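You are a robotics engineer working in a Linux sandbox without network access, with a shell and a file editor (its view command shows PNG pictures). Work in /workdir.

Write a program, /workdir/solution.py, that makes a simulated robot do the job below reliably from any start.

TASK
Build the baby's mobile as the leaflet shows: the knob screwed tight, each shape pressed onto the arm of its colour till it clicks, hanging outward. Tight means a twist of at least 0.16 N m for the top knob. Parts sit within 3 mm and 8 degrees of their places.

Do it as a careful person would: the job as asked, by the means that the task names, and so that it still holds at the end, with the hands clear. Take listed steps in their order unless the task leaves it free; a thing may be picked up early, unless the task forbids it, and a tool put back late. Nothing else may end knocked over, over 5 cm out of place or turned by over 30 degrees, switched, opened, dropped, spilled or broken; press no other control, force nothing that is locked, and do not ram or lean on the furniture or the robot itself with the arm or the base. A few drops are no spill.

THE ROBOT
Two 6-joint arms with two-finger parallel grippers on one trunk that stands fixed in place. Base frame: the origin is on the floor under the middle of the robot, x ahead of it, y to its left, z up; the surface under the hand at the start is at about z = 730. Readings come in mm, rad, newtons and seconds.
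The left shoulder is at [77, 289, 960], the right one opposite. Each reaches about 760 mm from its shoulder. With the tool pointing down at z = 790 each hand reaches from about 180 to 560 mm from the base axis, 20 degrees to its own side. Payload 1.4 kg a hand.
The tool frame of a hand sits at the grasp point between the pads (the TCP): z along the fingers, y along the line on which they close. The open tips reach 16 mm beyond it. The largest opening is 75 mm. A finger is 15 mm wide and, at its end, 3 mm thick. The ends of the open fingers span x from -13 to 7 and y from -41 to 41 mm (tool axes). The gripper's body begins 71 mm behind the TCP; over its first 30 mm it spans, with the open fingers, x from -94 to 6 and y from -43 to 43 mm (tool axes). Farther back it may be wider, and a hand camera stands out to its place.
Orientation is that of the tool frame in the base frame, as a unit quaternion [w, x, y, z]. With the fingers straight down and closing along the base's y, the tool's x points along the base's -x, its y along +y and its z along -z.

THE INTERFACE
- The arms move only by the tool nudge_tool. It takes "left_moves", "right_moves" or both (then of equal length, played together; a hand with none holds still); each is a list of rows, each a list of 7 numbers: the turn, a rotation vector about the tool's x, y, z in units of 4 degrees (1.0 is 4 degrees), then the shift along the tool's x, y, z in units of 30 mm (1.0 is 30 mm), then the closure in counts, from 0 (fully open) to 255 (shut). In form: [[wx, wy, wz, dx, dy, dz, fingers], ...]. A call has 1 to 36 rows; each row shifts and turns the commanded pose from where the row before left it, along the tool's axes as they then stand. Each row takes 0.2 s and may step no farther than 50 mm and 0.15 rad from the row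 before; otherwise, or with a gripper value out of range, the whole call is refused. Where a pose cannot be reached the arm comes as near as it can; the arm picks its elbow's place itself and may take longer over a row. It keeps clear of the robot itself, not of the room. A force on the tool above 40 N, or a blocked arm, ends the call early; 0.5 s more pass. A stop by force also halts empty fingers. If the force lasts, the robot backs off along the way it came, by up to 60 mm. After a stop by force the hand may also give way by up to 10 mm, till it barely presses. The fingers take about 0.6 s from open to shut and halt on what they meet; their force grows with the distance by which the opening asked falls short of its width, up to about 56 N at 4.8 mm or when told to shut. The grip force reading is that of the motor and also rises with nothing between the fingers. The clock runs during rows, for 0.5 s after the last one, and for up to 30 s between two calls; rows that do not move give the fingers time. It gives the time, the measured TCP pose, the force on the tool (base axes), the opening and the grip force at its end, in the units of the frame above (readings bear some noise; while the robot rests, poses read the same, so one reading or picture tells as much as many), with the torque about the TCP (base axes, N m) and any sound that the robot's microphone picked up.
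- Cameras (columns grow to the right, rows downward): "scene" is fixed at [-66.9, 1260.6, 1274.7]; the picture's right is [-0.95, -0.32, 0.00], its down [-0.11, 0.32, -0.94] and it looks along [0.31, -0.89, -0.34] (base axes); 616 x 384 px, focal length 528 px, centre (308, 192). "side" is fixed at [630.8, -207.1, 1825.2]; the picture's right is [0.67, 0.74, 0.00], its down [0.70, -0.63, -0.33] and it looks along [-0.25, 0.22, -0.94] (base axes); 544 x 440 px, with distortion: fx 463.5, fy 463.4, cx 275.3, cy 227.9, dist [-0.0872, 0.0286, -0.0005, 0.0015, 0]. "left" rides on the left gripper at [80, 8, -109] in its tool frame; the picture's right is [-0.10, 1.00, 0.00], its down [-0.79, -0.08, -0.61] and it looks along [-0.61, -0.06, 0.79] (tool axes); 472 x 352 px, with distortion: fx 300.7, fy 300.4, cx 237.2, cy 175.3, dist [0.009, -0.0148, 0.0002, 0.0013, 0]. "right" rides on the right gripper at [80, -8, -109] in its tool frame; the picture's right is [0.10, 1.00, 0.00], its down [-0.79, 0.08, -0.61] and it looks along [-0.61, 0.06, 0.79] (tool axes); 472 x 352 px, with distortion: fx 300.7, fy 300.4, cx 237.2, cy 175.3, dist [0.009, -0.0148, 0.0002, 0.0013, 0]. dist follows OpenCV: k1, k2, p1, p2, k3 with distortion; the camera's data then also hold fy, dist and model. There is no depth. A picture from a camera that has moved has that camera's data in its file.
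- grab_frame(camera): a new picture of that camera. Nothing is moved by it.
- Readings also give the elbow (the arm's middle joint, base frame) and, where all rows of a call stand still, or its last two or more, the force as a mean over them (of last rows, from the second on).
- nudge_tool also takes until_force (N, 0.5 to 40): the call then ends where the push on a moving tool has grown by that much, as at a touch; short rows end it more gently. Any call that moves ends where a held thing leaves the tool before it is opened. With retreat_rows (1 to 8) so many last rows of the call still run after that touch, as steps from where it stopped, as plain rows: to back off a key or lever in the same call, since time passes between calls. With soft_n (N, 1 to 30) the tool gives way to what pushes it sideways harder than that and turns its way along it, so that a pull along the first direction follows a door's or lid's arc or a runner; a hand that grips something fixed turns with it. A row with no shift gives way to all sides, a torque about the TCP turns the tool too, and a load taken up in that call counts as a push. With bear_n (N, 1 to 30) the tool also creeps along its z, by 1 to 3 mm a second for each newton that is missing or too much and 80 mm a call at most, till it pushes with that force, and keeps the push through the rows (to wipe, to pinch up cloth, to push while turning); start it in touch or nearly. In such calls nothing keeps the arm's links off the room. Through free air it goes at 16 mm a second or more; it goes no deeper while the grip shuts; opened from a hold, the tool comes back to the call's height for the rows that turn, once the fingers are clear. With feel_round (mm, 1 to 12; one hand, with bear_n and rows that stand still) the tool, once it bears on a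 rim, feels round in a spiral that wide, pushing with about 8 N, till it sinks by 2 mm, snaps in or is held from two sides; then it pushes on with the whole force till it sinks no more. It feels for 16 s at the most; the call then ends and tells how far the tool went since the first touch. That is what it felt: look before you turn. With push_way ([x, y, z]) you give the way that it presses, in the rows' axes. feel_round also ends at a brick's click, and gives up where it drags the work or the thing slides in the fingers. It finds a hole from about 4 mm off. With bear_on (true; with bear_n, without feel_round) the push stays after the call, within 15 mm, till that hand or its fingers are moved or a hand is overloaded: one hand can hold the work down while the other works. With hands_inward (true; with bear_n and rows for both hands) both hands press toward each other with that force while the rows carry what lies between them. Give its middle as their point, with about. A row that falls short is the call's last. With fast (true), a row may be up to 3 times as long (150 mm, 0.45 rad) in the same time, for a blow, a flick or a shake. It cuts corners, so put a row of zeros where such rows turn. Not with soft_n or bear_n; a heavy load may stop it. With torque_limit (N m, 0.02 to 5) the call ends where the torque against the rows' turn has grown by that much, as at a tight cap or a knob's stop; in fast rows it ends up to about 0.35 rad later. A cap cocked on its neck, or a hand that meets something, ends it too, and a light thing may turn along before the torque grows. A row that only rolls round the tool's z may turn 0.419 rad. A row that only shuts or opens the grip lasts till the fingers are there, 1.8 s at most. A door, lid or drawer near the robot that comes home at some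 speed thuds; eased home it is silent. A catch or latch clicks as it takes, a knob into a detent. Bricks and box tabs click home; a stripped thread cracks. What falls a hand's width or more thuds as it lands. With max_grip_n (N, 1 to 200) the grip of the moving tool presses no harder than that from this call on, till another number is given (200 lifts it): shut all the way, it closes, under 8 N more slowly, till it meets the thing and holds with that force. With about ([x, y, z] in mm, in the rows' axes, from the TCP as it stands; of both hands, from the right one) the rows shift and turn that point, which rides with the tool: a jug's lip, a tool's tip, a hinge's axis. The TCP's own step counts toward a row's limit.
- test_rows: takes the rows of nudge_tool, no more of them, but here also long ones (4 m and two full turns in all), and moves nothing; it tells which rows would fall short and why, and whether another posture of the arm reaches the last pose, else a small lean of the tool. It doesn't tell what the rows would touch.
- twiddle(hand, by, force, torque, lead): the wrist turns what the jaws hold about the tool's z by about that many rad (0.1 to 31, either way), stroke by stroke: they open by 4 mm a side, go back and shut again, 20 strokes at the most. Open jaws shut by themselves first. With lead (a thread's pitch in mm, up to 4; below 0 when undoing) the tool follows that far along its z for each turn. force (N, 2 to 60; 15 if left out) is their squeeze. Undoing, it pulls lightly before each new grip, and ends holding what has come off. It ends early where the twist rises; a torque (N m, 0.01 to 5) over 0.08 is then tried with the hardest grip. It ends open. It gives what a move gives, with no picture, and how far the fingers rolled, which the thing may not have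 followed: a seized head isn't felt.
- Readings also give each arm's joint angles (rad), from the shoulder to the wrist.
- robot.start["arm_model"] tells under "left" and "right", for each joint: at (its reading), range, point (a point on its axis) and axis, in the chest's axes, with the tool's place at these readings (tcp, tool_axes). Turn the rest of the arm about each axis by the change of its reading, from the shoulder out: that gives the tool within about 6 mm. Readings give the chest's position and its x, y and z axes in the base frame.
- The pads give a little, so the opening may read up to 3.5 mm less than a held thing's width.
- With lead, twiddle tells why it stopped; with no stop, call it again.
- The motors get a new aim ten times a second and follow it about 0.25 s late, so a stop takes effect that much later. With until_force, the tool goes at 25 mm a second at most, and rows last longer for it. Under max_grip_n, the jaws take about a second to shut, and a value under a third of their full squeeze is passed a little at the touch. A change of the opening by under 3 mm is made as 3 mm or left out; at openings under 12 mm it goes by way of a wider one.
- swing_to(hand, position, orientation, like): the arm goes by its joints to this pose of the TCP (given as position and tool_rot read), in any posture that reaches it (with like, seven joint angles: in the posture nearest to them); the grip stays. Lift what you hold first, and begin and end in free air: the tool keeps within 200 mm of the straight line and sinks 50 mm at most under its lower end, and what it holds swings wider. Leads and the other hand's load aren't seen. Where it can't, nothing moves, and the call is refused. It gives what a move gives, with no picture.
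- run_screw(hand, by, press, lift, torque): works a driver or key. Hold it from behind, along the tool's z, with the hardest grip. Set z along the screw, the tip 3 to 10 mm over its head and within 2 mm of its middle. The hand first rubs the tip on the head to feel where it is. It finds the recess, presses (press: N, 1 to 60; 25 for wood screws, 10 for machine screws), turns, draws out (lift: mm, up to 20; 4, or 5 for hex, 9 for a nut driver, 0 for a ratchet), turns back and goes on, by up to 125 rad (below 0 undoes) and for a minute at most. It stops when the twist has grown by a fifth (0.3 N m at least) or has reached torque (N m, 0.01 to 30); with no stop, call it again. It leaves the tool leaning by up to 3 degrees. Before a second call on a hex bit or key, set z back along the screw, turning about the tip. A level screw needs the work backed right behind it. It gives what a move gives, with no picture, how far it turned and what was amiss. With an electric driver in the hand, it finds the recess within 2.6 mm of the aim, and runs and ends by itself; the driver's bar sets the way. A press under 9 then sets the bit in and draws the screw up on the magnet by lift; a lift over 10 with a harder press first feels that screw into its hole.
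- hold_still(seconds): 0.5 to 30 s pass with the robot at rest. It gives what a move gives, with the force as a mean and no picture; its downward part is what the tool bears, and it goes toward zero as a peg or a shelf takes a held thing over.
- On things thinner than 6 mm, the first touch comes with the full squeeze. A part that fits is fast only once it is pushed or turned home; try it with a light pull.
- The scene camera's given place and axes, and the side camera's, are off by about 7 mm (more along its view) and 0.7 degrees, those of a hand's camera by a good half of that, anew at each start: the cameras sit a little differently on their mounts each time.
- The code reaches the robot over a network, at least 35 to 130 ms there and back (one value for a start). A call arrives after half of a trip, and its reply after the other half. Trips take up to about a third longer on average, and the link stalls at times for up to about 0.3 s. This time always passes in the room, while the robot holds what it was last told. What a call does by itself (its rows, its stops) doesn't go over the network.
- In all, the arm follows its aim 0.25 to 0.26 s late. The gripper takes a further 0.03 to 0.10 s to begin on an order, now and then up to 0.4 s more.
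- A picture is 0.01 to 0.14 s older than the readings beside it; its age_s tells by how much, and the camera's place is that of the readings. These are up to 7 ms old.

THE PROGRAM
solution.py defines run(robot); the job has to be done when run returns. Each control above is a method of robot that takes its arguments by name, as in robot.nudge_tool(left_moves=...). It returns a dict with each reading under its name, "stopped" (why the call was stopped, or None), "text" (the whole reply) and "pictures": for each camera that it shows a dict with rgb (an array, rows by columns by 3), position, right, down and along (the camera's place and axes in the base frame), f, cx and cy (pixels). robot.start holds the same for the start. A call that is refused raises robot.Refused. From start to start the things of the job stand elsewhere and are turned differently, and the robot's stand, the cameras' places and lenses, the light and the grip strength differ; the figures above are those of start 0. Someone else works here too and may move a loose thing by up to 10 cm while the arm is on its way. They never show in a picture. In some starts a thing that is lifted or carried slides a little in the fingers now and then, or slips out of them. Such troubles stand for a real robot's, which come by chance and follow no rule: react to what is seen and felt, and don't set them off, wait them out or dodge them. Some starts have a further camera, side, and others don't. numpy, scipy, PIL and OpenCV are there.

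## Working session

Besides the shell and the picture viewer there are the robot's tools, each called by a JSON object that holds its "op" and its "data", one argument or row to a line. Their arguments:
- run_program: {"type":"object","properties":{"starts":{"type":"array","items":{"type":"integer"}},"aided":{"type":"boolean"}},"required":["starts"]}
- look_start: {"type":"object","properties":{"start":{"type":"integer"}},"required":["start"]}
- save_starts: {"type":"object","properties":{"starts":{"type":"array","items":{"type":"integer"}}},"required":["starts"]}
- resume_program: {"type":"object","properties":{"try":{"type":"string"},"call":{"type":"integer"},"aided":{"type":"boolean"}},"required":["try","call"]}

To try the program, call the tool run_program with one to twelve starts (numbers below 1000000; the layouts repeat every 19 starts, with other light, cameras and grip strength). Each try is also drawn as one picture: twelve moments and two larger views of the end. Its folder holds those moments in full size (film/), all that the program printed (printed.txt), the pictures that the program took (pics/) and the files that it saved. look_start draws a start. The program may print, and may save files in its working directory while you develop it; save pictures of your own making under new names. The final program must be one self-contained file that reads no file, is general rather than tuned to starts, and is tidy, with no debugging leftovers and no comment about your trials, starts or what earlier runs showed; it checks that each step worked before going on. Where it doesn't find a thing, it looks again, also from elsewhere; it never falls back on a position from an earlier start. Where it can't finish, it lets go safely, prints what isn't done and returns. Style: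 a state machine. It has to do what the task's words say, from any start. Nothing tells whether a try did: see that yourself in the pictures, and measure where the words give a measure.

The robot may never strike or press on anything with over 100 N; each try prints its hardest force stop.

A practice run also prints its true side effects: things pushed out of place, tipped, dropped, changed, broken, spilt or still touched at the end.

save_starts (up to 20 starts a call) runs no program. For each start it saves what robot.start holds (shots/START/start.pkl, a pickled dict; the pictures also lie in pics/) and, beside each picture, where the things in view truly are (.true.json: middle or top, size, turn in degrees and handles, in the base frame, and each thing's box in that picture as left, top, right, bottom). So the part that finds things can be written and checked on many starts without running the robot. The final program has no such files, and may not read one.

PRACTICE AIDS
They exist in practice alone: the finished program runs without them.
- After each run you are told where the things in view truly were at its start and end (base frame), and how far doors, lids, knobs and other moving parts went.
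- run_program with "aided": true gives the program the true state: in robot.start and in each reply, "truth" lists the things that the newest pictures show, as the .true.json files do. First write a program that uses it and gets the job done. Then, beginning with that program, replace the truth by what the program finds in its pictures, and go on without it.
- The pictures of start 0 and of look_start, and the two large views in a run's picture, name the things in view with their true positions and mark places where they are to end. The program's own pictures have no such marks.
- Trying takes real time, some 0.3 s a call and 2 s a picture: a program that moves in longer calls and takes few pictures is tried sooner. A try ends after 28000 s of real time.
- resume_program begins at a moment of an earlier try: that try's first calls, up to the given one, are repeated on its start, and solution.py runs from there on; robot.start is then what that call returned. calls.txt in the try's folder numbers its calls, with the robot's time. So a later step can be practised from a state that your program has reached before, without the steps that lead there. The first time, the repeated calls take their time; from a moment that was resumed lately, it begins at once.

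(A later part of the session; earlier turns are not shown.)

```bash
cd /workdir; cat src/f_*.py
```

```text
# ---------------------------------------------------------------------------------------------------------------------
# Keeping clear

STAND = np.array([-300.0, -460.0, 790.0]), np.array([165.0, 460.0, 858.0])
LEVERS = np.array([700, 700, 520, 320, 260, 170])  # how far a joint may move any point of the arm, for each rad
FAR, HEAP_RADIUS = 60.0, 110.0


class Pieces:
    """A union of convex pieces, each given by its corners."""

    def __init__(self, pieces):
        planes = [np.unique(ConvexHull(corners).equations.round(3), axis=0) for corners in pieces]
        self.corners, self.planes = np.concatenate(pieces), np.concatenate(planes)
        self.starts = np.cumsum([0] + [len(each) for each in planes[:-1]])

    def distance(self, points):
        return np.maximum.reduceat(self.planes[:, :3] @ points.T + self.planes[:, 3:], self.starts).min(0)


def build_gripper():
    sections = finger_sections(0, 1)
    sections[-1][:, 2] = FINGER_REACH
    root = np.concatenate([sections[0], sections[0] - (0, 0, 14), sections[1]])
    finger = Pieces([np.concatenate(sections[2:]), np.concatenate(sections[1:3]) - (3, 0, 0), root])
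    camera = put(frame((66, 0, -114), LEFT * 38 * DEGREE), box(-13, 13, -19, 19, -13, 13))
    body = [box(-95, 7, -44, 44, -109, -70), put(shift(-44), cylinder(31, -200, -90, 8)), camera,
            box(-20, 66, -12, 12, -126, -110)]
    return finger, Pieces([solid[0] for solid in body])


FINGER_PIECES, BODY_PIECES = build_gripper()


def finger_distance(points, opening):
    """How far points of the tool frame are from the fingers."""
    return FINGER_PIECES.distance(np.column_stack([points[:, 0], np.abs(points[:, 1]) - opening / 2, points[:, 2]]))


def gripper_distance(points, opening):
    return np.minimum(finger_distance(points, opening), BODY_PIECES.distance(points))


def gripper_corners(opening):
    finger = FINGER_PIECES.corners + (0, opening / 2, 0)
    return np.concatenate([finger, finger * (1, -1, 1), BODY_PIECES.corners])


GRIPPER_BALLS = np.array([(0, 18, 8, 22), (0, -18, 8, 22), (-15, 0, -35, 40), (-44, 0, -85, 62), (-44, 0, -165, 52),
                          (66, 0, -114, 34)], float)


def link_balls(points, axes, sign):
    """Centres of balls that cover an arm from its shoulder to its wrist, and their radii."""
    lines = [np.linspace(points[k], points[k + 1], count, endpoint=False) for k, count in ((1, 5), (2, 6), (3, 2))]
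    centres = np.vstack(lines + [points[4], points[4] + 55 * sign * axes[4]])
    return centres, np.array([55.0] * 9 + [48.0] * 2 + [42.0] * 4)


def arms_gap(world, joints):
    """Roughly how far the two arms are apart, each at the readings given for its side."""
    balls = []
    for side, sign in SIDES.items():
        points, axes, tool = world.chain(side, joints[side])
        links = np.column_stack(link_balls(points, axes, sign))
        balls.append(np.vstack([links, np.column_stack([carried(tool, GRIPPER_BALLS[:, :3]), GRIPPER_BALLS[:, 3]])]))
    return (norm(balls[0][:, None, :3] - balls[1][:, :3], axis=2) - balls[0][:, 3:] - balls[1][:, 3]).min()


class Obstacles:
    """All that one arm has to keep clear of, with what it holds; poses may put things elsewhere, or nowhere."""

    def __init__(self, world, side, poses=None, other_arm=True):
        self.world, self.side = world, side
        poses = {name: world.pose(name) for name in world.things()} | (poses or {})
        clouds, balls = [np.zeros((1, 3))], [(centre[None], np.array([HEAP_RADIUS])) for centre in world.clutter]
        for name, pose in poses.items():
            holder = world.parent[world.root(name)] if name in world else None
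            if pose is not None and holder != side and (other_arm or holder is None):
                shell = MODELS[name].shell
                clouds.append(carried(pose, shell[shell[:, 2] > 1] if name == "board" else shell))
        held = [carried(world.relative(side, name), MODELS[name].shell[::len(MODELS[name].shell) // 250 + 1])
                for name in world.things() if world.parent[world.root(name)] == side]
        self.load = np.concatenate(held) if held else None
        if other_arm:
            other = OTHER[side]
            points, axes, tool = world.chain(other, world.joints[other])
            clouds.append(carried(tool, gripper_model(round(world.opening[other])).shell))
            balls += [link_balls(points, axes, SIDES[other]),
                      (carried(tool, np.array([(66.0, 0, -114), (20, 0, -118), (-82, 0, -100)])), np.array([24.0, 20, 25]))]
        self.points = np.concatenate(clouds)
        self.tree = cKDTree(self.points)
        self.centres = np.concatenate([centres for centres, _ in balls] + [[(0, 0, 0)]])
        self.radii = np.concatenate([radii for _, radii in balls] + [[0]])

    def off_ground(self, points):
        return points[:, 2] - self.world.ground(points)

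    def off_fixed(self, points):
        """Distance from the robot's stand, from clutter and from the other arm's links."""
        stand = norm(np.maximum(np.maximum(STAND[0] - points, points - STAND[1]), 0), axis=1)
        return np.minimum(stand, (norm(points[:, None] - self.centres, axis=2) - self.radii).min(1))

    def roomy(self, tools):
        """A quick and rough test of many poses of the tool: whether the gripper may be clear there."""
        centres = (GRIPPER_BALLS[:, :3] @ tools[:, :3, :3].transpose(0, 2, 1) + tools[:, None, :3, 3]).reshape(-1, 3)
        room = np.minimum(self.tree.query(centres, distance_upper_bound=70)[0], self.off_ground(centres))
        return (np.minimum(room, self.off_fixed(centres)).reshape(-1, len(GRIPPER_BALLS)) > GRIPPER_BALLS[:, 3]).all(1)

    def gaps(self, joints, opening, tool=None):
        """The least gaps of the gripper to the ground, of the gripper to things, of the rest of the arm and of its load."""
        points, axes, at_joints = self.world.chain(self.side, joints)
        tool = at_joints if tool is None else tool
        corners = carried(tool, gripper_corners(opening))
        near = carried(inverse(tool), self.points)
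        near = near[(np.abs(near - (-8, 0, -92)) < np.array([92, 65, 108]) + FAR / 2).all(1)]
        gripper = min(gripper_distance(near, opening).min(initial=FAR / 2),
                      (gripper_distance(carried(inverse(tool), self.centres), opening) - self.radii).min())
        centres, radii = link_balls(points, axes, SIDES[self.side])
        links = np.minimum(self.tree.query(centres, distance_upper_bound=120)[0], self.off_ground(centres))
        links = np.minimum(links, self.off_fixed(centres)) - radii
        rest, load = min(links[1:].min(), self.off_fixed(corners).min()), FAR
        if self.load is not None:
            held = carried(tool, self.load)
            load = min(self.tree.query(held, distance_upper_bound=FAR)[0].min(), self.off_ground(held).min(),
                       self.off_fixed(held).min())
        return np.array([self.off_ground(corners).min(), gripper, rest, load])

    def spare(self, joints, opening, margins):
        """By how much the gaps exceed these margins."""
        return (self.gaps(joints, opening) - margins).min() if leeway(joints) > -0.03 else -FAR

    def free(self, start, end, opening, margins):
        """Whether the joints can go straight from start to end."""
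        length, done = LEVERS @ np.abs(end - start) + 1e-6, 0.0
        while done < length:
            spare = self.spare(start + (end - start) * done / length, opening, margins)
            if spare < 0:
                return False
            done += 1.6 * (spare + max(2.0, 0.7 * margins.min()))
        return True

    def route(self, start, end, opening, margin=14.0):
        """Waypoints in joint space from start to end, or None. Two trees grow toward each other, then get pruned."""
        margins = np.minimum(margin, np.minimum(self.gaps(start, opening), self.gaps(end, opening)) - 1)
        if self.free(start, end, opening, margins):
            return [start, end]
        trees = [[[start]], [[end]]]
        for attempt in range(260):
            growing, other = trees[attempt % 2], trees[1 - attempt % 2]
            aim = start + (end - start) * RANDOM.uniform(-0.1, 1.1) + (0, -0.25, -0.1, 0.2, 0, 0)
            aim = np.clip(aim + RANDOM.normal(0, 0.15 + attempt / 400, 6), LOWEST + 0.05, HIGHEST - 0.05)
            branch = min(growing, key=lambda path: LEVERS @ np.abs(path[-1] - aim))
            for part in (1, 0.4, 0.15):
                tip = branch[-1] + part * (aim - branch[-1])
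                if self.spare(tip, opening, margins) > 0 and self.free(tip, branch[-1], opening, margins):
                    growing.append(branch + [tip])
                    partner = min(other, key=lambda path: LEVERS @ np.abs(path[-1] - tip))
                    if self.free(tip, partner[-1], opening, margins):
                        path = growing[-1] + partner[::-1]
                        return self.pruned(path if attempt % 2 == 0 else path[::-1], opening, margins)
                    break
        return None

    def pruned(self, path, opening, margins):
        for _ in range(2):
            fine = np.concatenate([np.linspace(a, b, 3, endpoint=False) for a, b in zip(path, path[1:])] + [path[-1:]])
            path, k = [fine[0]], 0
            while k < len(fine) - 1:
                k = next((j for j in range(len(fine) - 1, k + 1, -1) if self.free(fine[k], fine[j], opening, margins)), k + 1)
                path.append(fine[k])
            path = path[::-1]
        return path


# ---------------------------------------------------------------------------------------------------------------------
# Grasps

# A pinch is a frame with its y along the fingers' line. Only with a firm one can a part be put on its seat. Its skew
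# tells how far the part lies toward the tip of one finger.
Pinch = namedtuple("Pinch", "pose width cost firm skew", defaults=(0.0, True, 0.0))
Grasps = namedtuple("Grasps", "tools widths points costs firm")
FINGER_PLAY = 5.0  # how far each finger stands off a thing before and after it is gripped
# Where on the pads the pinched point may lie (x and z in the tool frame), and a cost.
PAD_POINTS = [(0, 7, 0), (0, 10, 0.1), (0.5, 12.5, 0.2), (3, 9, 0.3), (3, 12.5, 0.4), (-2.5, 12.5, 0.4)]


def kind(name):
    return "arm" if name in ARMS else "shape" if name in SHAPES else name


def plate_pinches(shape):
    """Pinches across a shape's plate whose width hardly changes if the fingers are a little off."""
    corners = np.array(plate_outline(shape))
    outline = np.linspace(corners, np.roll(corners, 1, 0), 20).reshape(-1, 2)
    outline = np.column_stack([np.full(len(outline), PLATE_X), outline])
    for azimuth in range(0, 360, 15):
        pose = frame(outline.mean(0)) @ spin(AHEAD, azimuth)
        _, along, aside = carried(inverse(pose), outline).T
        for offset in (0, -4, 4, -8, 8):
            bands = [along[np.abs(aside - offset - error) < 6.5] for error in (-2.5, 0, 2.5)]
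            before, (low, high), after = np.array([(band.min(), band.max()) for band in bands])
            if np.abs(after - before).max() < 2.2:
                for tilt in (0, -12, 12):
                    middle = pose @ shift(0, (low + high) / 2, offset) @ spin(UP, tilt)
                    yield Pinch(middle, high - low + abs(tilt) / 30, 0.5 + abs(tilt) / 60, False, abs(tilt) * (high - low) / 115)
                break


def pinches_of(name):
    def level(point, azimuths, *rest):
        return [Pinch(frame(point) @ spin(UP, azimuth - 90), *rest) for azimuth in azimuths]

    if name == "mast":
        return [pinch for z in (70, 95, 120, 145) for width, start, cost in ((20.1, 0, 0), (23.2, 30, 0.3))
                for pinch in level((0, 0, z), range(start, 360, 60), width, cost + abs(z - 95) / 80)]
    if name in ARMS:
        return level((0, 0, 6), (60, 120, 240, 300), 32.4) + level((34, 0, 6), (90, 270), 17.8, 0.4) + level(
            (-34, 0, 6), (90, 270), 17.8, 0.4)
    if name in SHAPES:
        cap = [pinch for turn in (0, -20, 20, -40, 40) for pinch in level((0, 0, 8), (90 + turn, 270 + turn), 18, abs(turn) / 60)]
        ends = [Pinch(shift(z=CAP_HEIGHT / 2) @ spin(AHEAD, turn), CAP_HEIGHT, 0.5, False) for turn in (-90, 90)]
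        stem = [pinch for z in (0, -10, -20) for turn, width in ((0, 5.6), (-22, 7.6), (22, 7.6))
                for pinch in level((PLATE_X, 0, z), (90 + turn, 270 + turn), width, 0.5 + abs(turn) / 30, False)]
        return cap + ends + stem + list(plate_pinches(name))
    height, width = {"foot": (36, 44.4), "disc": (5.5, 52), "knob": (12, 29.2)}[name]
    return level((0, 0, height), range(0, 360, 15), width)


@lru_cache(maxsize=None)
def grasps_of(name):
    """The tool's poses in the part's frame at which only the pads touch it."""
    shell, found = MODELS[name].shell[::2], []
    for pinch in pinches_of(name):
        for pitch in range(0, 360, 10):
            for x, z, pad_cost in PAD_POINTS if pinch.firm else ((0, 10, 0), (0.5, 13, 0.15), (0.5, 15.5, 0.6)):
                tool = pinch.pose @ spin(LEFT, pitch) @ shift(-x, 0, pinch.skew - z)
                near = carried(inverse(tool), shell)
                if BODY_PIECES.distance(near[::3]).min() > 6 and all(
                        finger_distance(near, pinch.width + extra).min() > 0.3 for extra in (1.6, 2 * FINGER_PLAY)):
                    found.append((tool, pinch.width, pinch.pose[:3, 3], pinch.cost + pad_cost, pinch.firm))
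    return Grasps(*(np.array(column) for column in zip(*found)))


def posture_cost(joints):
    """Grows as the joints near their limits; infinite beyond them."""
    room = leeway(joints)
    return np.where(room > 0.05, 0.08 / np.maximum(room, 0.05), np.inf)


def tilt_cost(name, tools, seated):
    """How little these poses of the tool suit a part that lies about, or one that is on its seat."""
    lean = np.arccos(np.clip(-tools[:, 2, 2], -1, 1))
    if name == "knob" and seated:
        # A lean toward the camera's side brings the wrist near the thread's axis, which allows long strokes.
        return np.where((tools[:, 2, 0] < 0.01) & (lean < 0.8), 2 * np.abs(lean - 0.35), np.inf)
    return lean ** 2 * (0.15 if seated and kind(name) in ("mast", "shape") else 0.7)


# ---------------------------------------------------------------------------------------------------------------------
# Where the parts go

SIXTHS = [spin(UP, 60 * k) for k in range(6)]
STACK_TOP = MAST_SHOULDER + DISC_HEIGHT + 3 * ARM_HEIGHT
THREAD_START = STUD_TOP - 4.5
LIFT = 35.0
# A part's pose on its parent, and how far above that it first meets the guide and is clear of all.
Seat = namedtuple("Seat", "parent pose entry rise")
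Place = namedtuple("Place", "pose rise seat", defaults=(LIFT, None))


def yaw_of(pose):
    return np.arctan2(pose[1, 0], pose[0, 0]) / DEGREE


def wrapped(degrees, period=360):
    return (degrees + period / 2) % period - period / 2


def seats_of(world, name):
    if name == "mast":
        return [Seat("foot", shift(z=BOSS_TOP - SOCKET_DEPTH) @ turn, SOCKET_DEPTH, SOCKET_DEPTH + 15) for turn in SIXTHS]
    if name == "knob":
        return [Seat("mast", shift(z=THREAD_START) @ spin(UP, yaw), 4.5, 16) for yaw in range(0, 360, 45)]
    if name in SHAPES:
        arm = next(arm for arm in ARMS if SHAPES[name] in ARMS[arm])
        return [Seat(arm, spin(UP, 180 * ARMS[arm].index(SHAPES[name])) @ shift(PIN_RADIUS, 0, BAR_TOP), PIN_TOP - BAR_TOP, 22)]
    height, turns = MAST_SHOULDER, SIXTHS
    if name in ARMS:
        level = list(ARMS).index(name)
        height += DISC_HEIGHT + level * ARM_HEIGHT
        if level:
            turns = [SIXTHS[(round(yaw_of(world.value[list(ARMS)[0]]) / 60) + level) % 6]]
    return [Seat("mast", shift(z=height) @ turn, SPIGOT_TOP - height, STUD_TOP - height + 12) for turn in turns]


def goals_of(world, name):
    return [Place(world.pose(seat.parent) @ seat.pose, seat.rise, seat) for seat in seats_of(world, name)]


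CELL = 5.0
FLOOR_PLAN = np.stack(np.meshgrid(np.arange(100, 900, CELL), np.arange(-800, 800, CELL), [BOARD_Z], indexing="ij"), -1)[:, :, 0]


def off_edge(world, points):
    """How far inside the board's edge points lie."""
    return (BOARD_HALF - np.abs(carried(inverse(world.pose("board")), points)[..., :2])).min(-1)


def off_things(world, names, points):
    """How far points are from these things, as seen from above."""
    shells = [carried(world.pose(name), MODELS[name].shell) for name in names if name in world]
    shells = np.concatenate([shell[shell[:, 2] > BOARD_Z + 1] if name == "board" else shell
                             for name, shell in zip(names, shells)] + [np.zeros((1, 3))])
    return cKDTree(shells[:, :2]).query(points[..., :2], distance_upper_bound=300)[0]


def crowding(world, name, sites):
    """By how much a loose part is too near each site: for the foot to stand there, or for a hand to take the part."""
    reach = {"mast": 0, "disc": 110}.get(name, 175)
    distance = norm((sites - world.pose(name)[:3, 3])[..., :2], axis=-1)
    return np.maximum(FOOT_RADIUS + 14 - off_things(world, [name], sites), reach - distance)


def choose_site(world):
    """A place for the foot that both hands reach well, and from which few parts have to be cleared."""
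    sites = FLOOR_PLAN[(FLOOR_PLAN[..., 0] >= 305) & (off_edge(world, FLOOR_PLAN) > FOOT_RADIUS - 10)]
    left, right = (norm((sites - shoulder)[:, :2], axis=1) for shoulder in SHOULDERS.values())
    cost = 1.5 * np.maximum(0, left - 355) + np.maximum(0, right - 420)
    cost += 3 * np.maximum(0, 175 - off_things(world, ["board"], sites))
    for name in PARTS[1:]:
        if name in world:
            too_near = crowding(world, name, sites)
            cost += 100 * (too_near > -4) + 0.3 * np.clip(too_near + 25, 0, 25)
    return sites[cost.argmin()]


def resting_places(world, name, site, rests, count=200):
    """Some poses in which a part can be put down on the board, each with a cost that grows as it gets hemmed in."""
    others = [other for other in world.things() if world.root(other) != name]
    room = np.minimum(off_things(world, others, FLOOR_PLAN), 30 + 3 * (off_edge(world, FLOOR_PLAN) - 12))
    room = np.minimum(room, norm((FLOOR_PLAN - site)[..., :2], axis=-1) - (FOOT_RADIUS if name == "mast" else 140))
    spots = FLOOR_PLAN[::3, ::3][(room[::3, ::3] > 20) & (FLOOR_PLAN[::3, ::3, 0] > 230)]
    model, found = MODELS[name], []
    for rest in [rest for rest in rests if not lies_oddly(name, rest)] or rests:
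        centre = carried(rest, model.mass_centre)
        change = 0.6 * (rest[2, :3] @ world.pose(name)[2, :3] < 0.9 and name != "mast")
        for yaw in range(0, 360, 20) if centre[2] < 25 or len(rests) == 1 else ():
            pose = spin(UP, yaw) @ shift(-centre[0], -centre[1]) @ rest
            cells = ((spots[:, None] + carried(pose, model.cloud[:60]) - FLOOR_PLAN[0, 0])[..., :2] / CELL).round().astype(int)
            least = room[cells[..., 0].clip(0, len(room) - 1), cells[..., 1].clip(0, room.shape[1] - 1)].min(1)
            for k in np.flatnonzero(least > 13):
                cost = change + 14 / min(least[k], 60) + norm(spots[k, :2] - (350, 0)) / 900
                found.append((cost + RANDOM.uniform(0, 1.5), cost, spots[k], pose))
    return [(cost, Place(frame(spot) @ pose)) for _, cost, spot, pose in sorted(found, key=lambda entry: entry[0])[:count]]


# ---------------------------------------------------------------------------------------------------------------------
# Choosing a hand and a grasp

Transfer = namedtuple("Transfer", "side grasp width point firm goal cost")
BACK_OFF = 45.0  # how far along its fingers a hand comes in to a grasp, and leaves it
GRASP_GAPS = np.array([0.3, 1.5, 8, -FAR])
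DETOUR_COST = 1.5
STROKE_STEP = 7.5  # degrees


class Planner:
    """Plans how a part gets from where it is to one of some places. If it is held, its grasp is the only one."""

    def __init__(self, world, name, held_by=None, shunned=()):
        self.world, self.name, self.start = world, name, Place(world.pose(name))
        self.grasps, self.sides, self.margins = grasps_of(name), list(SIDES), GRASP_GAPS
        if held_by:
            only = inverse(world.value[name]), held_by.width, held_by.point, 0.0, held_by.firm
            self.grasps = Grasps(*(np.array([entry]) for entry in only))
            self.start, self.sides, self.margins = None, [held_by.side], GRASP_GAPS - 1.5
        gone = dict.fromkeys([name] + world.children(name))
        self.obstacles = {side: Obstacles(world, side, gone, other_arm=False) for side in self.sides}
        self.extras = {side: self.grasps.costs + sum(self.likeness(earlier) for earlier in shunned if earlier.side == side)
                       for side in self.sides}
        self.known = {}

    def likeness(self, transfer):
        return np.exp(-(norm(self.grasps.tools[:, :3, :3] - transfer.grasp[:3, :3], axis=(1, 2)) / 0.6) ** 2)

    def costs(self, side, place):
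        """For each grasp, how awkward it is at a place, by the arm's reach and the ground, till clear tells more."""
        if place is None:
            return np.zeros(1)
        key = side, place.pose.tobytes()
            tools = place.pose @ self.grasps.tools
            lowest = (tools[:, 2, :3] @ gripper_corners(0).T).min(1) + tools[:, 2, 3]
            lowest -= np.abs(tools[:, 2, 1]) * (self.grasps.widths / 2 + FINGER_PLAY)
            above = lowest - self.world.ground(carried(place.pose, MODELS[self.name].cloud[:60])).max()
            cost = np.select([above > 1.6, above > 0.3, above > -10], [0, 0.2, 1], np.inf)
            cost += tilt_cost(self.name, tools, place.seat) + np.where(self.grasps.firm | (not place.seat), 0, np.inf)
            tools = tools[np.isfinite(cost)]
            ways = [tools, shift(z=place.rise + 5) @ tools, tools @ shift(z=-BACK_OFF)]
            if self.name == "knob" and place.seat:
                ways += [turned(tools, spin(UP, -degrees), place.pose[:3, 3]) for degrees in (45, 90)]
            cost[np.isfinite(cost)] += posture_cost(self.world.rough_joints(side, np.stack(ways))).max(0)
            self.known[key] = cost, set()
        return self.known[key][0]

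    def clear(self, side, place, k):
        """Whether a grasp's cost is final. If not, it is raised as the hand is hemmed in there, on its way in or up."""
        costs = self.costs(side, place)
        if place is None or k in self.known[side, place.pose.tobytes()][1]:
            return True
        self.known[side, place.pose.tobytes()][1].add(k)
        tool, opening = place.pose @ self.grasps.tools[k], self.grasps.widths[k] + 2 * FINGER_PLAY
        ways = [way for part in (1, 0.3, 0.65) for way in (tool @ shift(z=-part * BACK_OFF), shift(z=part * place.rise) @ tool)]
        least = FAR
        for each in [tool] + ways:
            gaps = self.obstacles[side].gaps(self.world.rough_joints(side, each), opening, each) - self.margins
            if not gaps.min() >= 0:
                costs[k] = np.inf
                return False
            least = min(least, gaps[1], gaps[2])
        costs[k] += max(0, 1 - least / 4)
        return least >= 4

    def estimate(self, start, goals):
        """The best transfer as far as is known: its cost, hand, goal and grasp."""
        options = [(self.extras[side] + self.costs(side, start) + self.costs(side, goal), side, goal)
                   for side in self.sides for goal in goals]
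        costs, side, goal = min(options, key=lambda option: option[0].min())
        return costs.min(), side, goal, costs.argmin()

    def transfer(self, start, goals, dearest=np.inf):
        while True:
            cost, side, goal, k = self.estimate(start, goals)
            if cost >= dearest:
                return None
            if self.clear(side, start, k) and self.clear(side, goal, k):
                tool, width, point, _, firm = (column[k] for column in self.grasps)
                return Transfer(side, tool, width, point, firm, goal, cost)

    def detour(self, rests, goals, dearest=np.inf):
        """The transfer to the resting place from which the part goes on best, or, with no goals, to the best one."""
        def bound(cost, place):
            return cost + self.estimate(self.start, [place])[0] + (self.estimate(place, goals)[0] if goals else 0)

        queue = sorted(((bound(*rest), k) for k, rest in enumerate(rests)), reverse=True)
        best = None
        for _ in range(150):
            if not queue or queue[-1][0] >= dearest - 0.2:
                break
            k = queue.pop()[1]
            cost, place = rests[k]
            first = bound(cost, place) < dearest and self.transfer(self.start, [place], dearest - cost)
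            second = first and goals and self.transfer(place, goals, dearest - cost - first.cost)
            if second or (first and not goals):
                dearest = cost + first.cost + (second.cost if second else 0)
                best = first._replace(cost=dearest)
        return best

    def as_held(self):
        """The pose in which a held part, turned as it is, has come down to the plane z = 0, or its fingers have."""
        pose, corners = self.world.pose(self.name), gripper_corners(self.grasps.widths[0] + 2 * FINGER_PLAY)
        points = np.concatenate([MODELS[self.name].verts, carried(self.grasps.tools[0], corners)])
        return shift(z=1 - carried(pose, points)[:, 2].min()) @ pose

    def plan(self, goals, site):
        """The next transfer on the way to one of the goals, or None. With no goals, the part is just put aside."""
        direct = self.transfer(self.start, goals) if goals else None
        if (goals and self.name == "foot") or (direct and (self.start is None or direct.cost < 4)):
            return direct
        rests = resting_places(self.world, self.name, site, MODELS[self.name].rests())
        if self.start is None:
            return self.detour(rests, []) or self.detour(resting_places(self.world, self.name, site, [self.as_held()]), [])
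        return self.detour(rests, goals, direct.cost - DETOUR_COST if direct else np.inf) or direct


def moved_foot(world, pose):
    """The world as it would be with the foot, and all that is on it, at another pose."""
    trial = copy.copy(world)
    trial.value = world.value | {"foot": pose}
    return trial


def plan_shapes(world, names, shunned):
    """How far to turn the mobile first, and the shape and transfer that come next; None if there is no way."""
    def plans(turn, names, dearest):
        trial, found = moved_foot(world, world.pose("foot") @ spin(UP, -turn)), {}
        for name in names:
            planner, goals = Planner(trial, name, shunned=shunned[name]), goals_of(trial, name)
            found[name] = planner.transfer(planner.start, goals, dearest) if dearest else planner.plan(goals, site)
        return {name: plan for name, plan in found.items() if plan}

    site = world.pose("foot")[:3, 3]
    for some, dearest, step in [(names, 2.0, 20), (names, 3.5, 20)] + [([name], None, 60) for name in names]:
        options = [plans(0, some, dearest)]
        if not options[0]:
            options += [plans(turn, some, dearest) for turn in range(step, 360, step)]
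        worth = np.array([sum(1 / (1 + plan.cost) for plan in option.values()) for option in options])
        # A turn that suits its neighbours too is safe from a few degrees of error.
        k = np.argmax(np.where(worth > 0, 2 * worth + np.roll(worth, 1) + np.roll(worth, -1), 0))
        if options[k]:
            return step * k, *min(options[k].items(), key=lambda item: item[1].cost)
    return None


def stroke_from(world, side, axis, tool):
    """The tool's poses as it turns clockwise about a frame's z, for as long as the arm can follow."""
    tools = axis @ np.array([spin(UP, -STROKE_STEP * k) for k in range(round(210 / STROKE_STEP))]) @ inverse(axis) @ tool
    joints = world.rough_joints(side, np.stack([tools, tools @ shift(z=-BACK_OFF / 2)]))
    smooth = np.abs(np.diff(joints[0], axis=0, prepend=joints[0, :1])).max(1) < 0.35
    return tools[np.cumprod((leeway(joints).min(0) > 0.09) & smooth) > 0]


def plan_stroke(world):
    """The hand, and its grasp in the knob's frame, that allow the longest stroke."""
    knob, options = world.pose("knob"), []
    for side in SIDES:
        for lean in (0, 10, 20, 30):
            for azimuth in range(0, 360, 10):
                grasp = shift(z=12) @ spin(UP, azimuth) @ spin(LEFT, 180 - lean) @ shift(z=-8)
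                options.append((len(stroke_from(world, side, knob, knob @ grasp)) - lean / 12, side, grasp))
    return max(options, key=lambda option: option[0])[1:]
```

```bash
cd /workdir; cat src/g_*.py src/h_*.py
```

```text
# ---------------------------------------------------------------------------------------------------------------------
# Moving

# How far each joint trails its command while it moves, and how far it stands off it on average.
LAG = np.array([1.0, 4.0, 2.0, 9.0, 10.0, 12.0]) / 1000
DROOP = np.array([0.0, 0.0, -4.0, 0.0, 0.0, 0.0]) / 1000
STIFFNESS = np.array([300.0, 300.0, 300.0, 24.0, 24.0, 10.0])  # N m for each rad
VIEW_RISE = -17  # degrees by which a camera looks past its target, so that the fingers don't hide it
PARKED = np.array([-0.35, -0.1, 1.65, 1.5, np.pi / 2, 0])


class Setback(Exception):
    """A step has gone wrong, and the state machine has to take stock."""


class Cell:
    """The robot's two hands and what they know of the world."""

    def __init__(self, robot):
        self.robot, self.world, self.sounds = robot, World(), []
        self.take(robot.start)
        self.hands = {side: Hand(self, side) for side in SIDES}

    def take(self, reply):
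        self.reply = reply
        self.sounds += [str(reply["heard"])] if reply.get("heard") else []
        for side in SIDES:
            self.world.read(side, arm_joints(side, self.read_pose(side)), max(0.0, reply[side + "_opening"]))
        return reply

    def read_pose(self, side):
        w, x, y, z = self.reply[side + "_tool_rot"]
        return frame(self.reply[side + "_position"], Rotation.from_quat([x, y, z, w]).as_matrix())


class Hand:
    def __init__(self, cell, side):
        self.cell, self.world, self.side = cell, cell.world, side
        self.command, self.closure, self.heading, self.droop = cell.read_pose(side), 0, np.zeros(6), DROOP
        self.astray = False

    @property
    def other(self):
        return self.cell.hands[OTHER[self.side]]

    @property
    def pose(self):
        return self.world.pose(self.side)

    @property
    def joints(self):
        return self.world.joints[self.side]

    @property
    def opening(self):
        return self.world.opening[self.side]

    @property
    def force(self):
        reply = self.cell.reply
        return np.array(reply.get(self.side + "_mean force", reply[self.side + "_force"]), float)

    def play(self, poses, rest=1, **options):
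        """Sends the command through these poses, one a row, and lets it rest for some rows."""
        poses = [self.command] + list(poses)
        poses += poses[-1:] * rest
        steps = [between(a, b) for a, b in zip(poses, poses[1:])]
        rows = [[*(step[3:] / (4 * DEGREE)).round(5).tolist(), *(step[:3] / 30).round(5).tolist(), self.closure]
                for step in steps]
        for first in range(0, len(rows), 36):
            reply = self.cell.take(self.cell.robot.nudge_tool(**{self.side + "_moves": rows[first:first + 36]}, **options))
            trouble = reply["stopped"] or next((reply[key] for key in reply if "out of reach" in key), None)
            if trouble:
                self.command, self.astray = self.cell.read_pose(self.side), True
                raise Setback(f"the {self.side} hand was stopped: {trouble}")
        self.command = poses[-1]
        return reply

    def resync(self):
        """After a call that has moved the command by an unknown amount, sets it anew to where the hand is."""
        self.droop, self.astray = DROOP, False
        self.command = tool_pose(self.side, np.clip(self.joints + DROOP, LOWEST + 0.02, HIGHEST - 0.02))
        x, y, z, w = Rotation.from_matrix(self.command[:3, :3]).as_quat().tolist()
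        self.cell.take(self.cell.robot.swing_to(hand=self.side, position=self.command[:3, 3].tolist(), orientation=[w, x, y, z],
                                                like=self.cell.reply[self.side + "_joint angles"]))

    def aim(self, joints, coming_from):
        """The command with which the joints come to rest at these readings."""
        self.heading = np.where(np.abs(joints - coming_from) > LAG / 2, np.sign(joints - coming_from), self.heading)
        return joints + self.droop + 0.8 * LAG * self.heading

    def learn(self, gain=0.5):
        """After a move through free air, notes how far the joints stand off their command."""
        offset = arm_joints(self.side, self.command) - self.joints - 0.8 * LAG * self.heading
        self.droop = self.droop + gain * (offset - self.droop)

    def reach(self, pose):
        joints = self.world.joints_for(self.side, pose)
        if leeway(joints) < -0.03:
            raise Setback(f"out of the {self.side} hand's reach")
        return joints

    def make_room(self, joints, gap=90):
        """Parks the other hand, if it is empty and this one would come near it at these readings."""
        if not self.world.children(self.other.side) and arms_gap(self.world, self.world.joints | {self.side: joints}) < gap:
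            self.other.travel(PARKED, polite=True)

    def travel(self, joints, margin=14.0, polite=False):
        """Goes to these joint readings by a route that keeps clear of everything; if polite, the other hand stays."""
        if not polite:
            self.make_room(joints)
        path = Obstacles(self.world, self.side).route(self.joints, joints, self.opening, margin)
        if path is None and not polite and not self.world.children(self.other.side):
            self.other.travel(PARKED, polite=True)
            path = Obstacles(self.world, self.side).route(self.joints, joints, self.opening, margin / 2)
        if path is None:
            raise Setback(f"no way for the {self.side} hand")
        path = [arm_joints(self.side, self.command)] + path[1:-1] + [self.aim(joints, path[-2])]
        pace = 60 if self.world.children(self.side) else 85
        poses = []
        for start, end in zip(path, path[1:]):
            count = int(max(2, LEVERS @ np.abs(end - start) / pace))
            while True:
                parts = np.linspace(0, 1, count + 1)
                leg = [tool_pose(self.side, start + (end - start) * part) for part in
                       0.5 * parts + 0.25 * (1 - np.cos(np.pi * parts))]
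                steps = np.array([between(a, b) for a, b in zip(leg, leg[1:])])
                if norm(steps[:, :3], axis=1).max() < 45 and norm(steps[:, 3:], axis=1).max() < 0.14:
                    break
                count += 1
            poses += leg[1:]
        self.play(poses, rest=2)
        self.learn()

    def glide(self, command, step=12.0, **options):
        """Takes the command straight to another one, by this many mm a row."""
        change = between(self.command, command)
        count = int(max(norm(change[:3]) / step, norm(change[3:]) / (step / 200))) + 1
        return self.play([self.command @ untwist(change * k / count) for k in range(1, count + 1)], **options)

    def line(self, pose, step=12.0, free=True, **options):
        """Goes straight to a true pose; free tells that nothing will be touched there."""
        self.glide(tool_pose(self.side, self.aim(self.reach(pose), self.joints)), step, **options)
        if free:
            self.learn()

    def give(self, joints, force, point=(0, 0, 0)):
        """How far the joints give way when the tool pushes with a force at a point of its frame."""
        points, axes, tool = self.world.chain(self.side, joints)
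        return np.cross(axes, carried(tool, np.asarray(point, float)) - points) @ force / 1000 / STIFFNESS

    def push(self, pose, force, point, step=3.0):
        """Gives the command with which the tool, held up at this true pose, pushes with a force at a point of its frame."""
        joints = self.reach(pose)
        self.glide(tool_pose(self.side, joints + self.droop + self.give(joints, force, point)), step, rest=2)

    def sweep(self, poses, force=np.zeros(3), fast=False):
        """Goes through some true poses without a stop, pushing with a force."""
        commands, last = [self.command], self.joints
        for pose in poses:
            joints = self.reach(pose)
            start = commands[-1]
            change = between(start, tool_pose(self.side, self.aim(joints, last) + self.give(joints, force)))
            count, last = int(max(norm(change[:3]) / 45, norm(change[3:]) / (0.43 if fast else 0.145))) + 1, joints
            commands += [start @ untwist(change * k / count) for k in range(1, count + 1)]
        self.play(commands[1:], rest=2, fast=fast)

    def creep(self, change, gain=0.9):
        """Changes the joints by a little, with an extra for the friction in those that turn back."""
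        if np.isnan(change).any():
            raise Setback(f"out of the {self.side} hand's reach")
        heading = np.where(np.abs(change) > LAG / 4, np.sign(change), self.heading)
        change, self.heading = gain * change + 0.7 * LAG * (heading - self.heading), heading
        self.glide(tool_pose(self.side, arm_joints(self.side, self.command) + change), 4)

    def settle(self, pose, point=(0, 0, 0), within=0.8, degrees=0.8, tries=6):
        """Corrects the command till a point of the tool frame is where the true pose has it. Gives the error left."""
        point = np.asarray(point, float)
        for attempt in range(tries + 1):
            points, axes, tool = self.world.chain(self.side, self.joints)
            error = carried(pose, point) - carried(tool, point)
            askew = norm(between(tool, pose)[3:]) > degrees * DEGREE and attempt < tries - 2
            if attempt == tries or (norm(error * (1, 1, 0.6)) < within and not askew):
                return error
            if askew:
                change = self.world.joints_for(self.side, pose) - self.joints
            else:
                levers = np.cross(axes[:3], carried(tool, point) - points[:3])
                change = np.append(np.linalg.solve(levers @ levers.T + 900 * np.eye(3), levers @ error), np.zeros(3))
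            self.creep(change)
            self.learn(0.3)

    def withdraw(self):
        """If the hand is close to something, takes a load straight up, or empty fingers straight back, as far as it can."""
        if Obstacles(self.world, self.side).gaps(self.joints, self.opening).min() < 14:
            up, back = UP, -self.pose[:3, 2]
            ways = [length * way for way in ((up,) if self.world.children(self.side) else (back, up)) for length in (45, 30, 15)]
            poses = [frame(way) @ self.pose for way in ways]
            self.line(next((pose for pose in poses if leeway(self.world.joints_for(self.side, pose)) > 0), self.pose), 6)

    def open(self, opening=FULL_OPENING):
        closure = int(np.clip(round(255 * (1 - opening / FULL_OPENING)), 0, 255))
        if closure != self.closure:
            self.closure = closure
            self.play([], rest=2)

    def grip(self, newtons=200):
        self.closure = 255
        self.play([], rest=5, max_grip_n=newtons)

    def sight(self):
        return Sight(self.world, self.side, self.cell.robot.grab_frame(camera=self.side)["pictures"][self.side])

    def look(self):
        sight = self.sight()
        sight.study()
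        return sight

    def vantage(self, targets, distances, direction=UP, within=60, avoid=(), through=(), others=()):
        """Joint readings from which the camera has a clear view of some points, or None.

        The view comes from near one direction and across those to avoid. The things named in through may be in its way.
        The arm stays well away from the other one, as it stands and at the readings in others.
        """
        world, targets = self.world, np.atleast_2d(targets)
        ways = RANDOM.normal(size=(40000, 3))
        ways /= norm(ways, axis=1, keepdims=True)
        ways = ways[ways @ unit(direction) > np.cos(within * DEGREE)][:6000]
        rolls = np.cross(ways, RANDOM.normal(size=ways.shape))
        rolls /= norm(rolls, axis=1, keepdims=True)
        lengths = RANDOM.uniform(*distances, len(ways))
        eyes = np.tile(np.eye(4), (len(ways), 1, 1))
        eyes[:, :3] = np.stack([rolls, np.cross(rolls, ways), -ways, targets.mean(0) + ways * lengths[:, None]], 2)
        tools = eyes @ spin(AHEAD, VIEW_RISE) @ inverse(world.value[self.side, "camera"])
        joints = world.rough_joints(self.side, tools)
        cost = (posture_cost(joints) + np.abs(np.nan_to_num(joints) - self.joints) @ LEVERS / 1500
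                + 1.5 * lengths / distances[0] + np.arccos(ways @ unit(direction)) / (within * DEGREE))
        for way in avoid:
            cost += 4 * np.maximum(0, np.abs(ways @ unit(way)) - 0.35)
        obstacles, screens = Obstacles(world, self.side), Obstacles(world, self.side, dict.fromkeys(through))
        order = np.argsort(cost)[:np.isfinite(cost).sum()]
        order = order[obstacles.roomy(tools[order])]
        for k in order[:400]:
            lines = np.linspace(targets, eyes[k, :3, 3], 40)[3:-4].reshape(-1, 3)
            if screens.tree.query(lines, distance_upper_bound=8)[0].min() > 7 and screens.off_fixed(lines).min() > 5:
                gap = min(arms_gap(world, {self.side: joints[k], self.other.side: each}) for each in (self.other.joints, *others))
                if gap > 50 and obstacles.spare(joints[k], self.opening, np.array([20, 20, 22, 20])) > 0:
                    return world.joints_for(self.side, tools[k])
        return None
# ---------------------------------------------------------------------------------------------------------------------
# Looking round

# Where the left hand's camera stands and what it looks at; the right hand's views are the mirror image.
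OVERVIEW = (250, 300, 1130), (470, 300)
VIEWS = [((300, 200, 1080), (450, 30)), ((390, 230, 1040), (620, 150)), ((380, 380, 1050), (570, 470)),
         ((300, 390, 1060), (330, 430)), ((300, 250, 1060), (320, 210))]


def view_joints(world, side, eye, target):
    """The readings at which a hand's camera stands at the eye and has the target in the middle of its view."""
    eye, target = (np.array(point) * (1, SIDES[side], 1) for point in (eye, (*target, BOARD_Z)))
    along = unit(target - eye)
    right = unit(np.cross(UP, target - SHOULDERS[side]))
    right = unit(right - along * (right @ along))
    camera = frame(eye, np.stack([right, np.cross(along, right), along], 1)) @ spin(AHEAD, -10)
    return np.clip(world.joints_for(side, camera @ inverse(world.value[side, "camera"])), LOWEST + 0.05, HIGHEST - 0.05)


def find_board(world, sights):
    """Puts the board over the felt that the pictures show, with its posts at the end where they fit best."""
    points = np.concatenate([sight.felt() for sight in sights])
    if len(points) < 500:
        return False
    corners = cv2.boxPoints(cv2.minAreaRect(points[:, :2].astype(np.float32))).astype(float)
    length = max(corners[1] - corners[0], corners[2] - corners[1], key=norm)
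    best = 0, None
    for way in (length, -length):
        pose = frame((*corners.mean(0), BOARD_Z), UP * np.arctan2(way[1], way[0]))
        world.add("board", None, pose, spread(30, 0.01, 0.01, 3))
        matches = [sight.compare("board") for sight in sights]
        best = max(best, (sum(match.support * match.length for match in matches if convincing(match)), pose),
                   key=lambda entry: entry[0])
    world.forget("board")
    if best[1] is not None:
        world.add("board", None, best[1], spread(30, 0.01, 0.01, 3))
    return "board" in world


def find_leaflet(world, sights):
    """Puts the leaflet where the pictures are white on it and not white round it."""
    def sheet(ys, zs):
        return carried(LEAFLET_LEAN, np.array([(0, y, z) for y in ys for z in zs], float))

    inside = sheet((-203, -190, -100, 0, 100, 190, 203), (6, 30, 90, 160))
    outside = np.concatenate([sheet((-230, -217, 217, 230), (6, 30, 90, 160)), sheet(range(-200, 201, 100), (-8, -20))])
    best, scatter = np.array([680.0, 0, 0]), np.array([70, 150, 8 * DEGREE])
    for _ in range(6):
        tries = best + scatter * RANDOM.standard_normal((700, 3))
        poses = np.array([frame((x, y, TABLE_Z), UP * yaw) for x, y, yaw in tries])
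        on, off = (points @ poses[:, :3, :3].transpose(0, 2, 1) + poses[:, None, :3, 3] for points in (inside, outside))
        score = sum(sight.whiteness(on).sum(1) - (sight.whiteness(off) > 0).sum(1) for sight in sights)
        best, scatter = tries[np.argsort(score)[-4:]].mean(0), scatter / 2
    if score.max() > 25:
        world.add("leaflet", None, frame((*best[:2], TABLE_Z), UP * best[2]), spread(3, 0.5, 0.5, 1))
```

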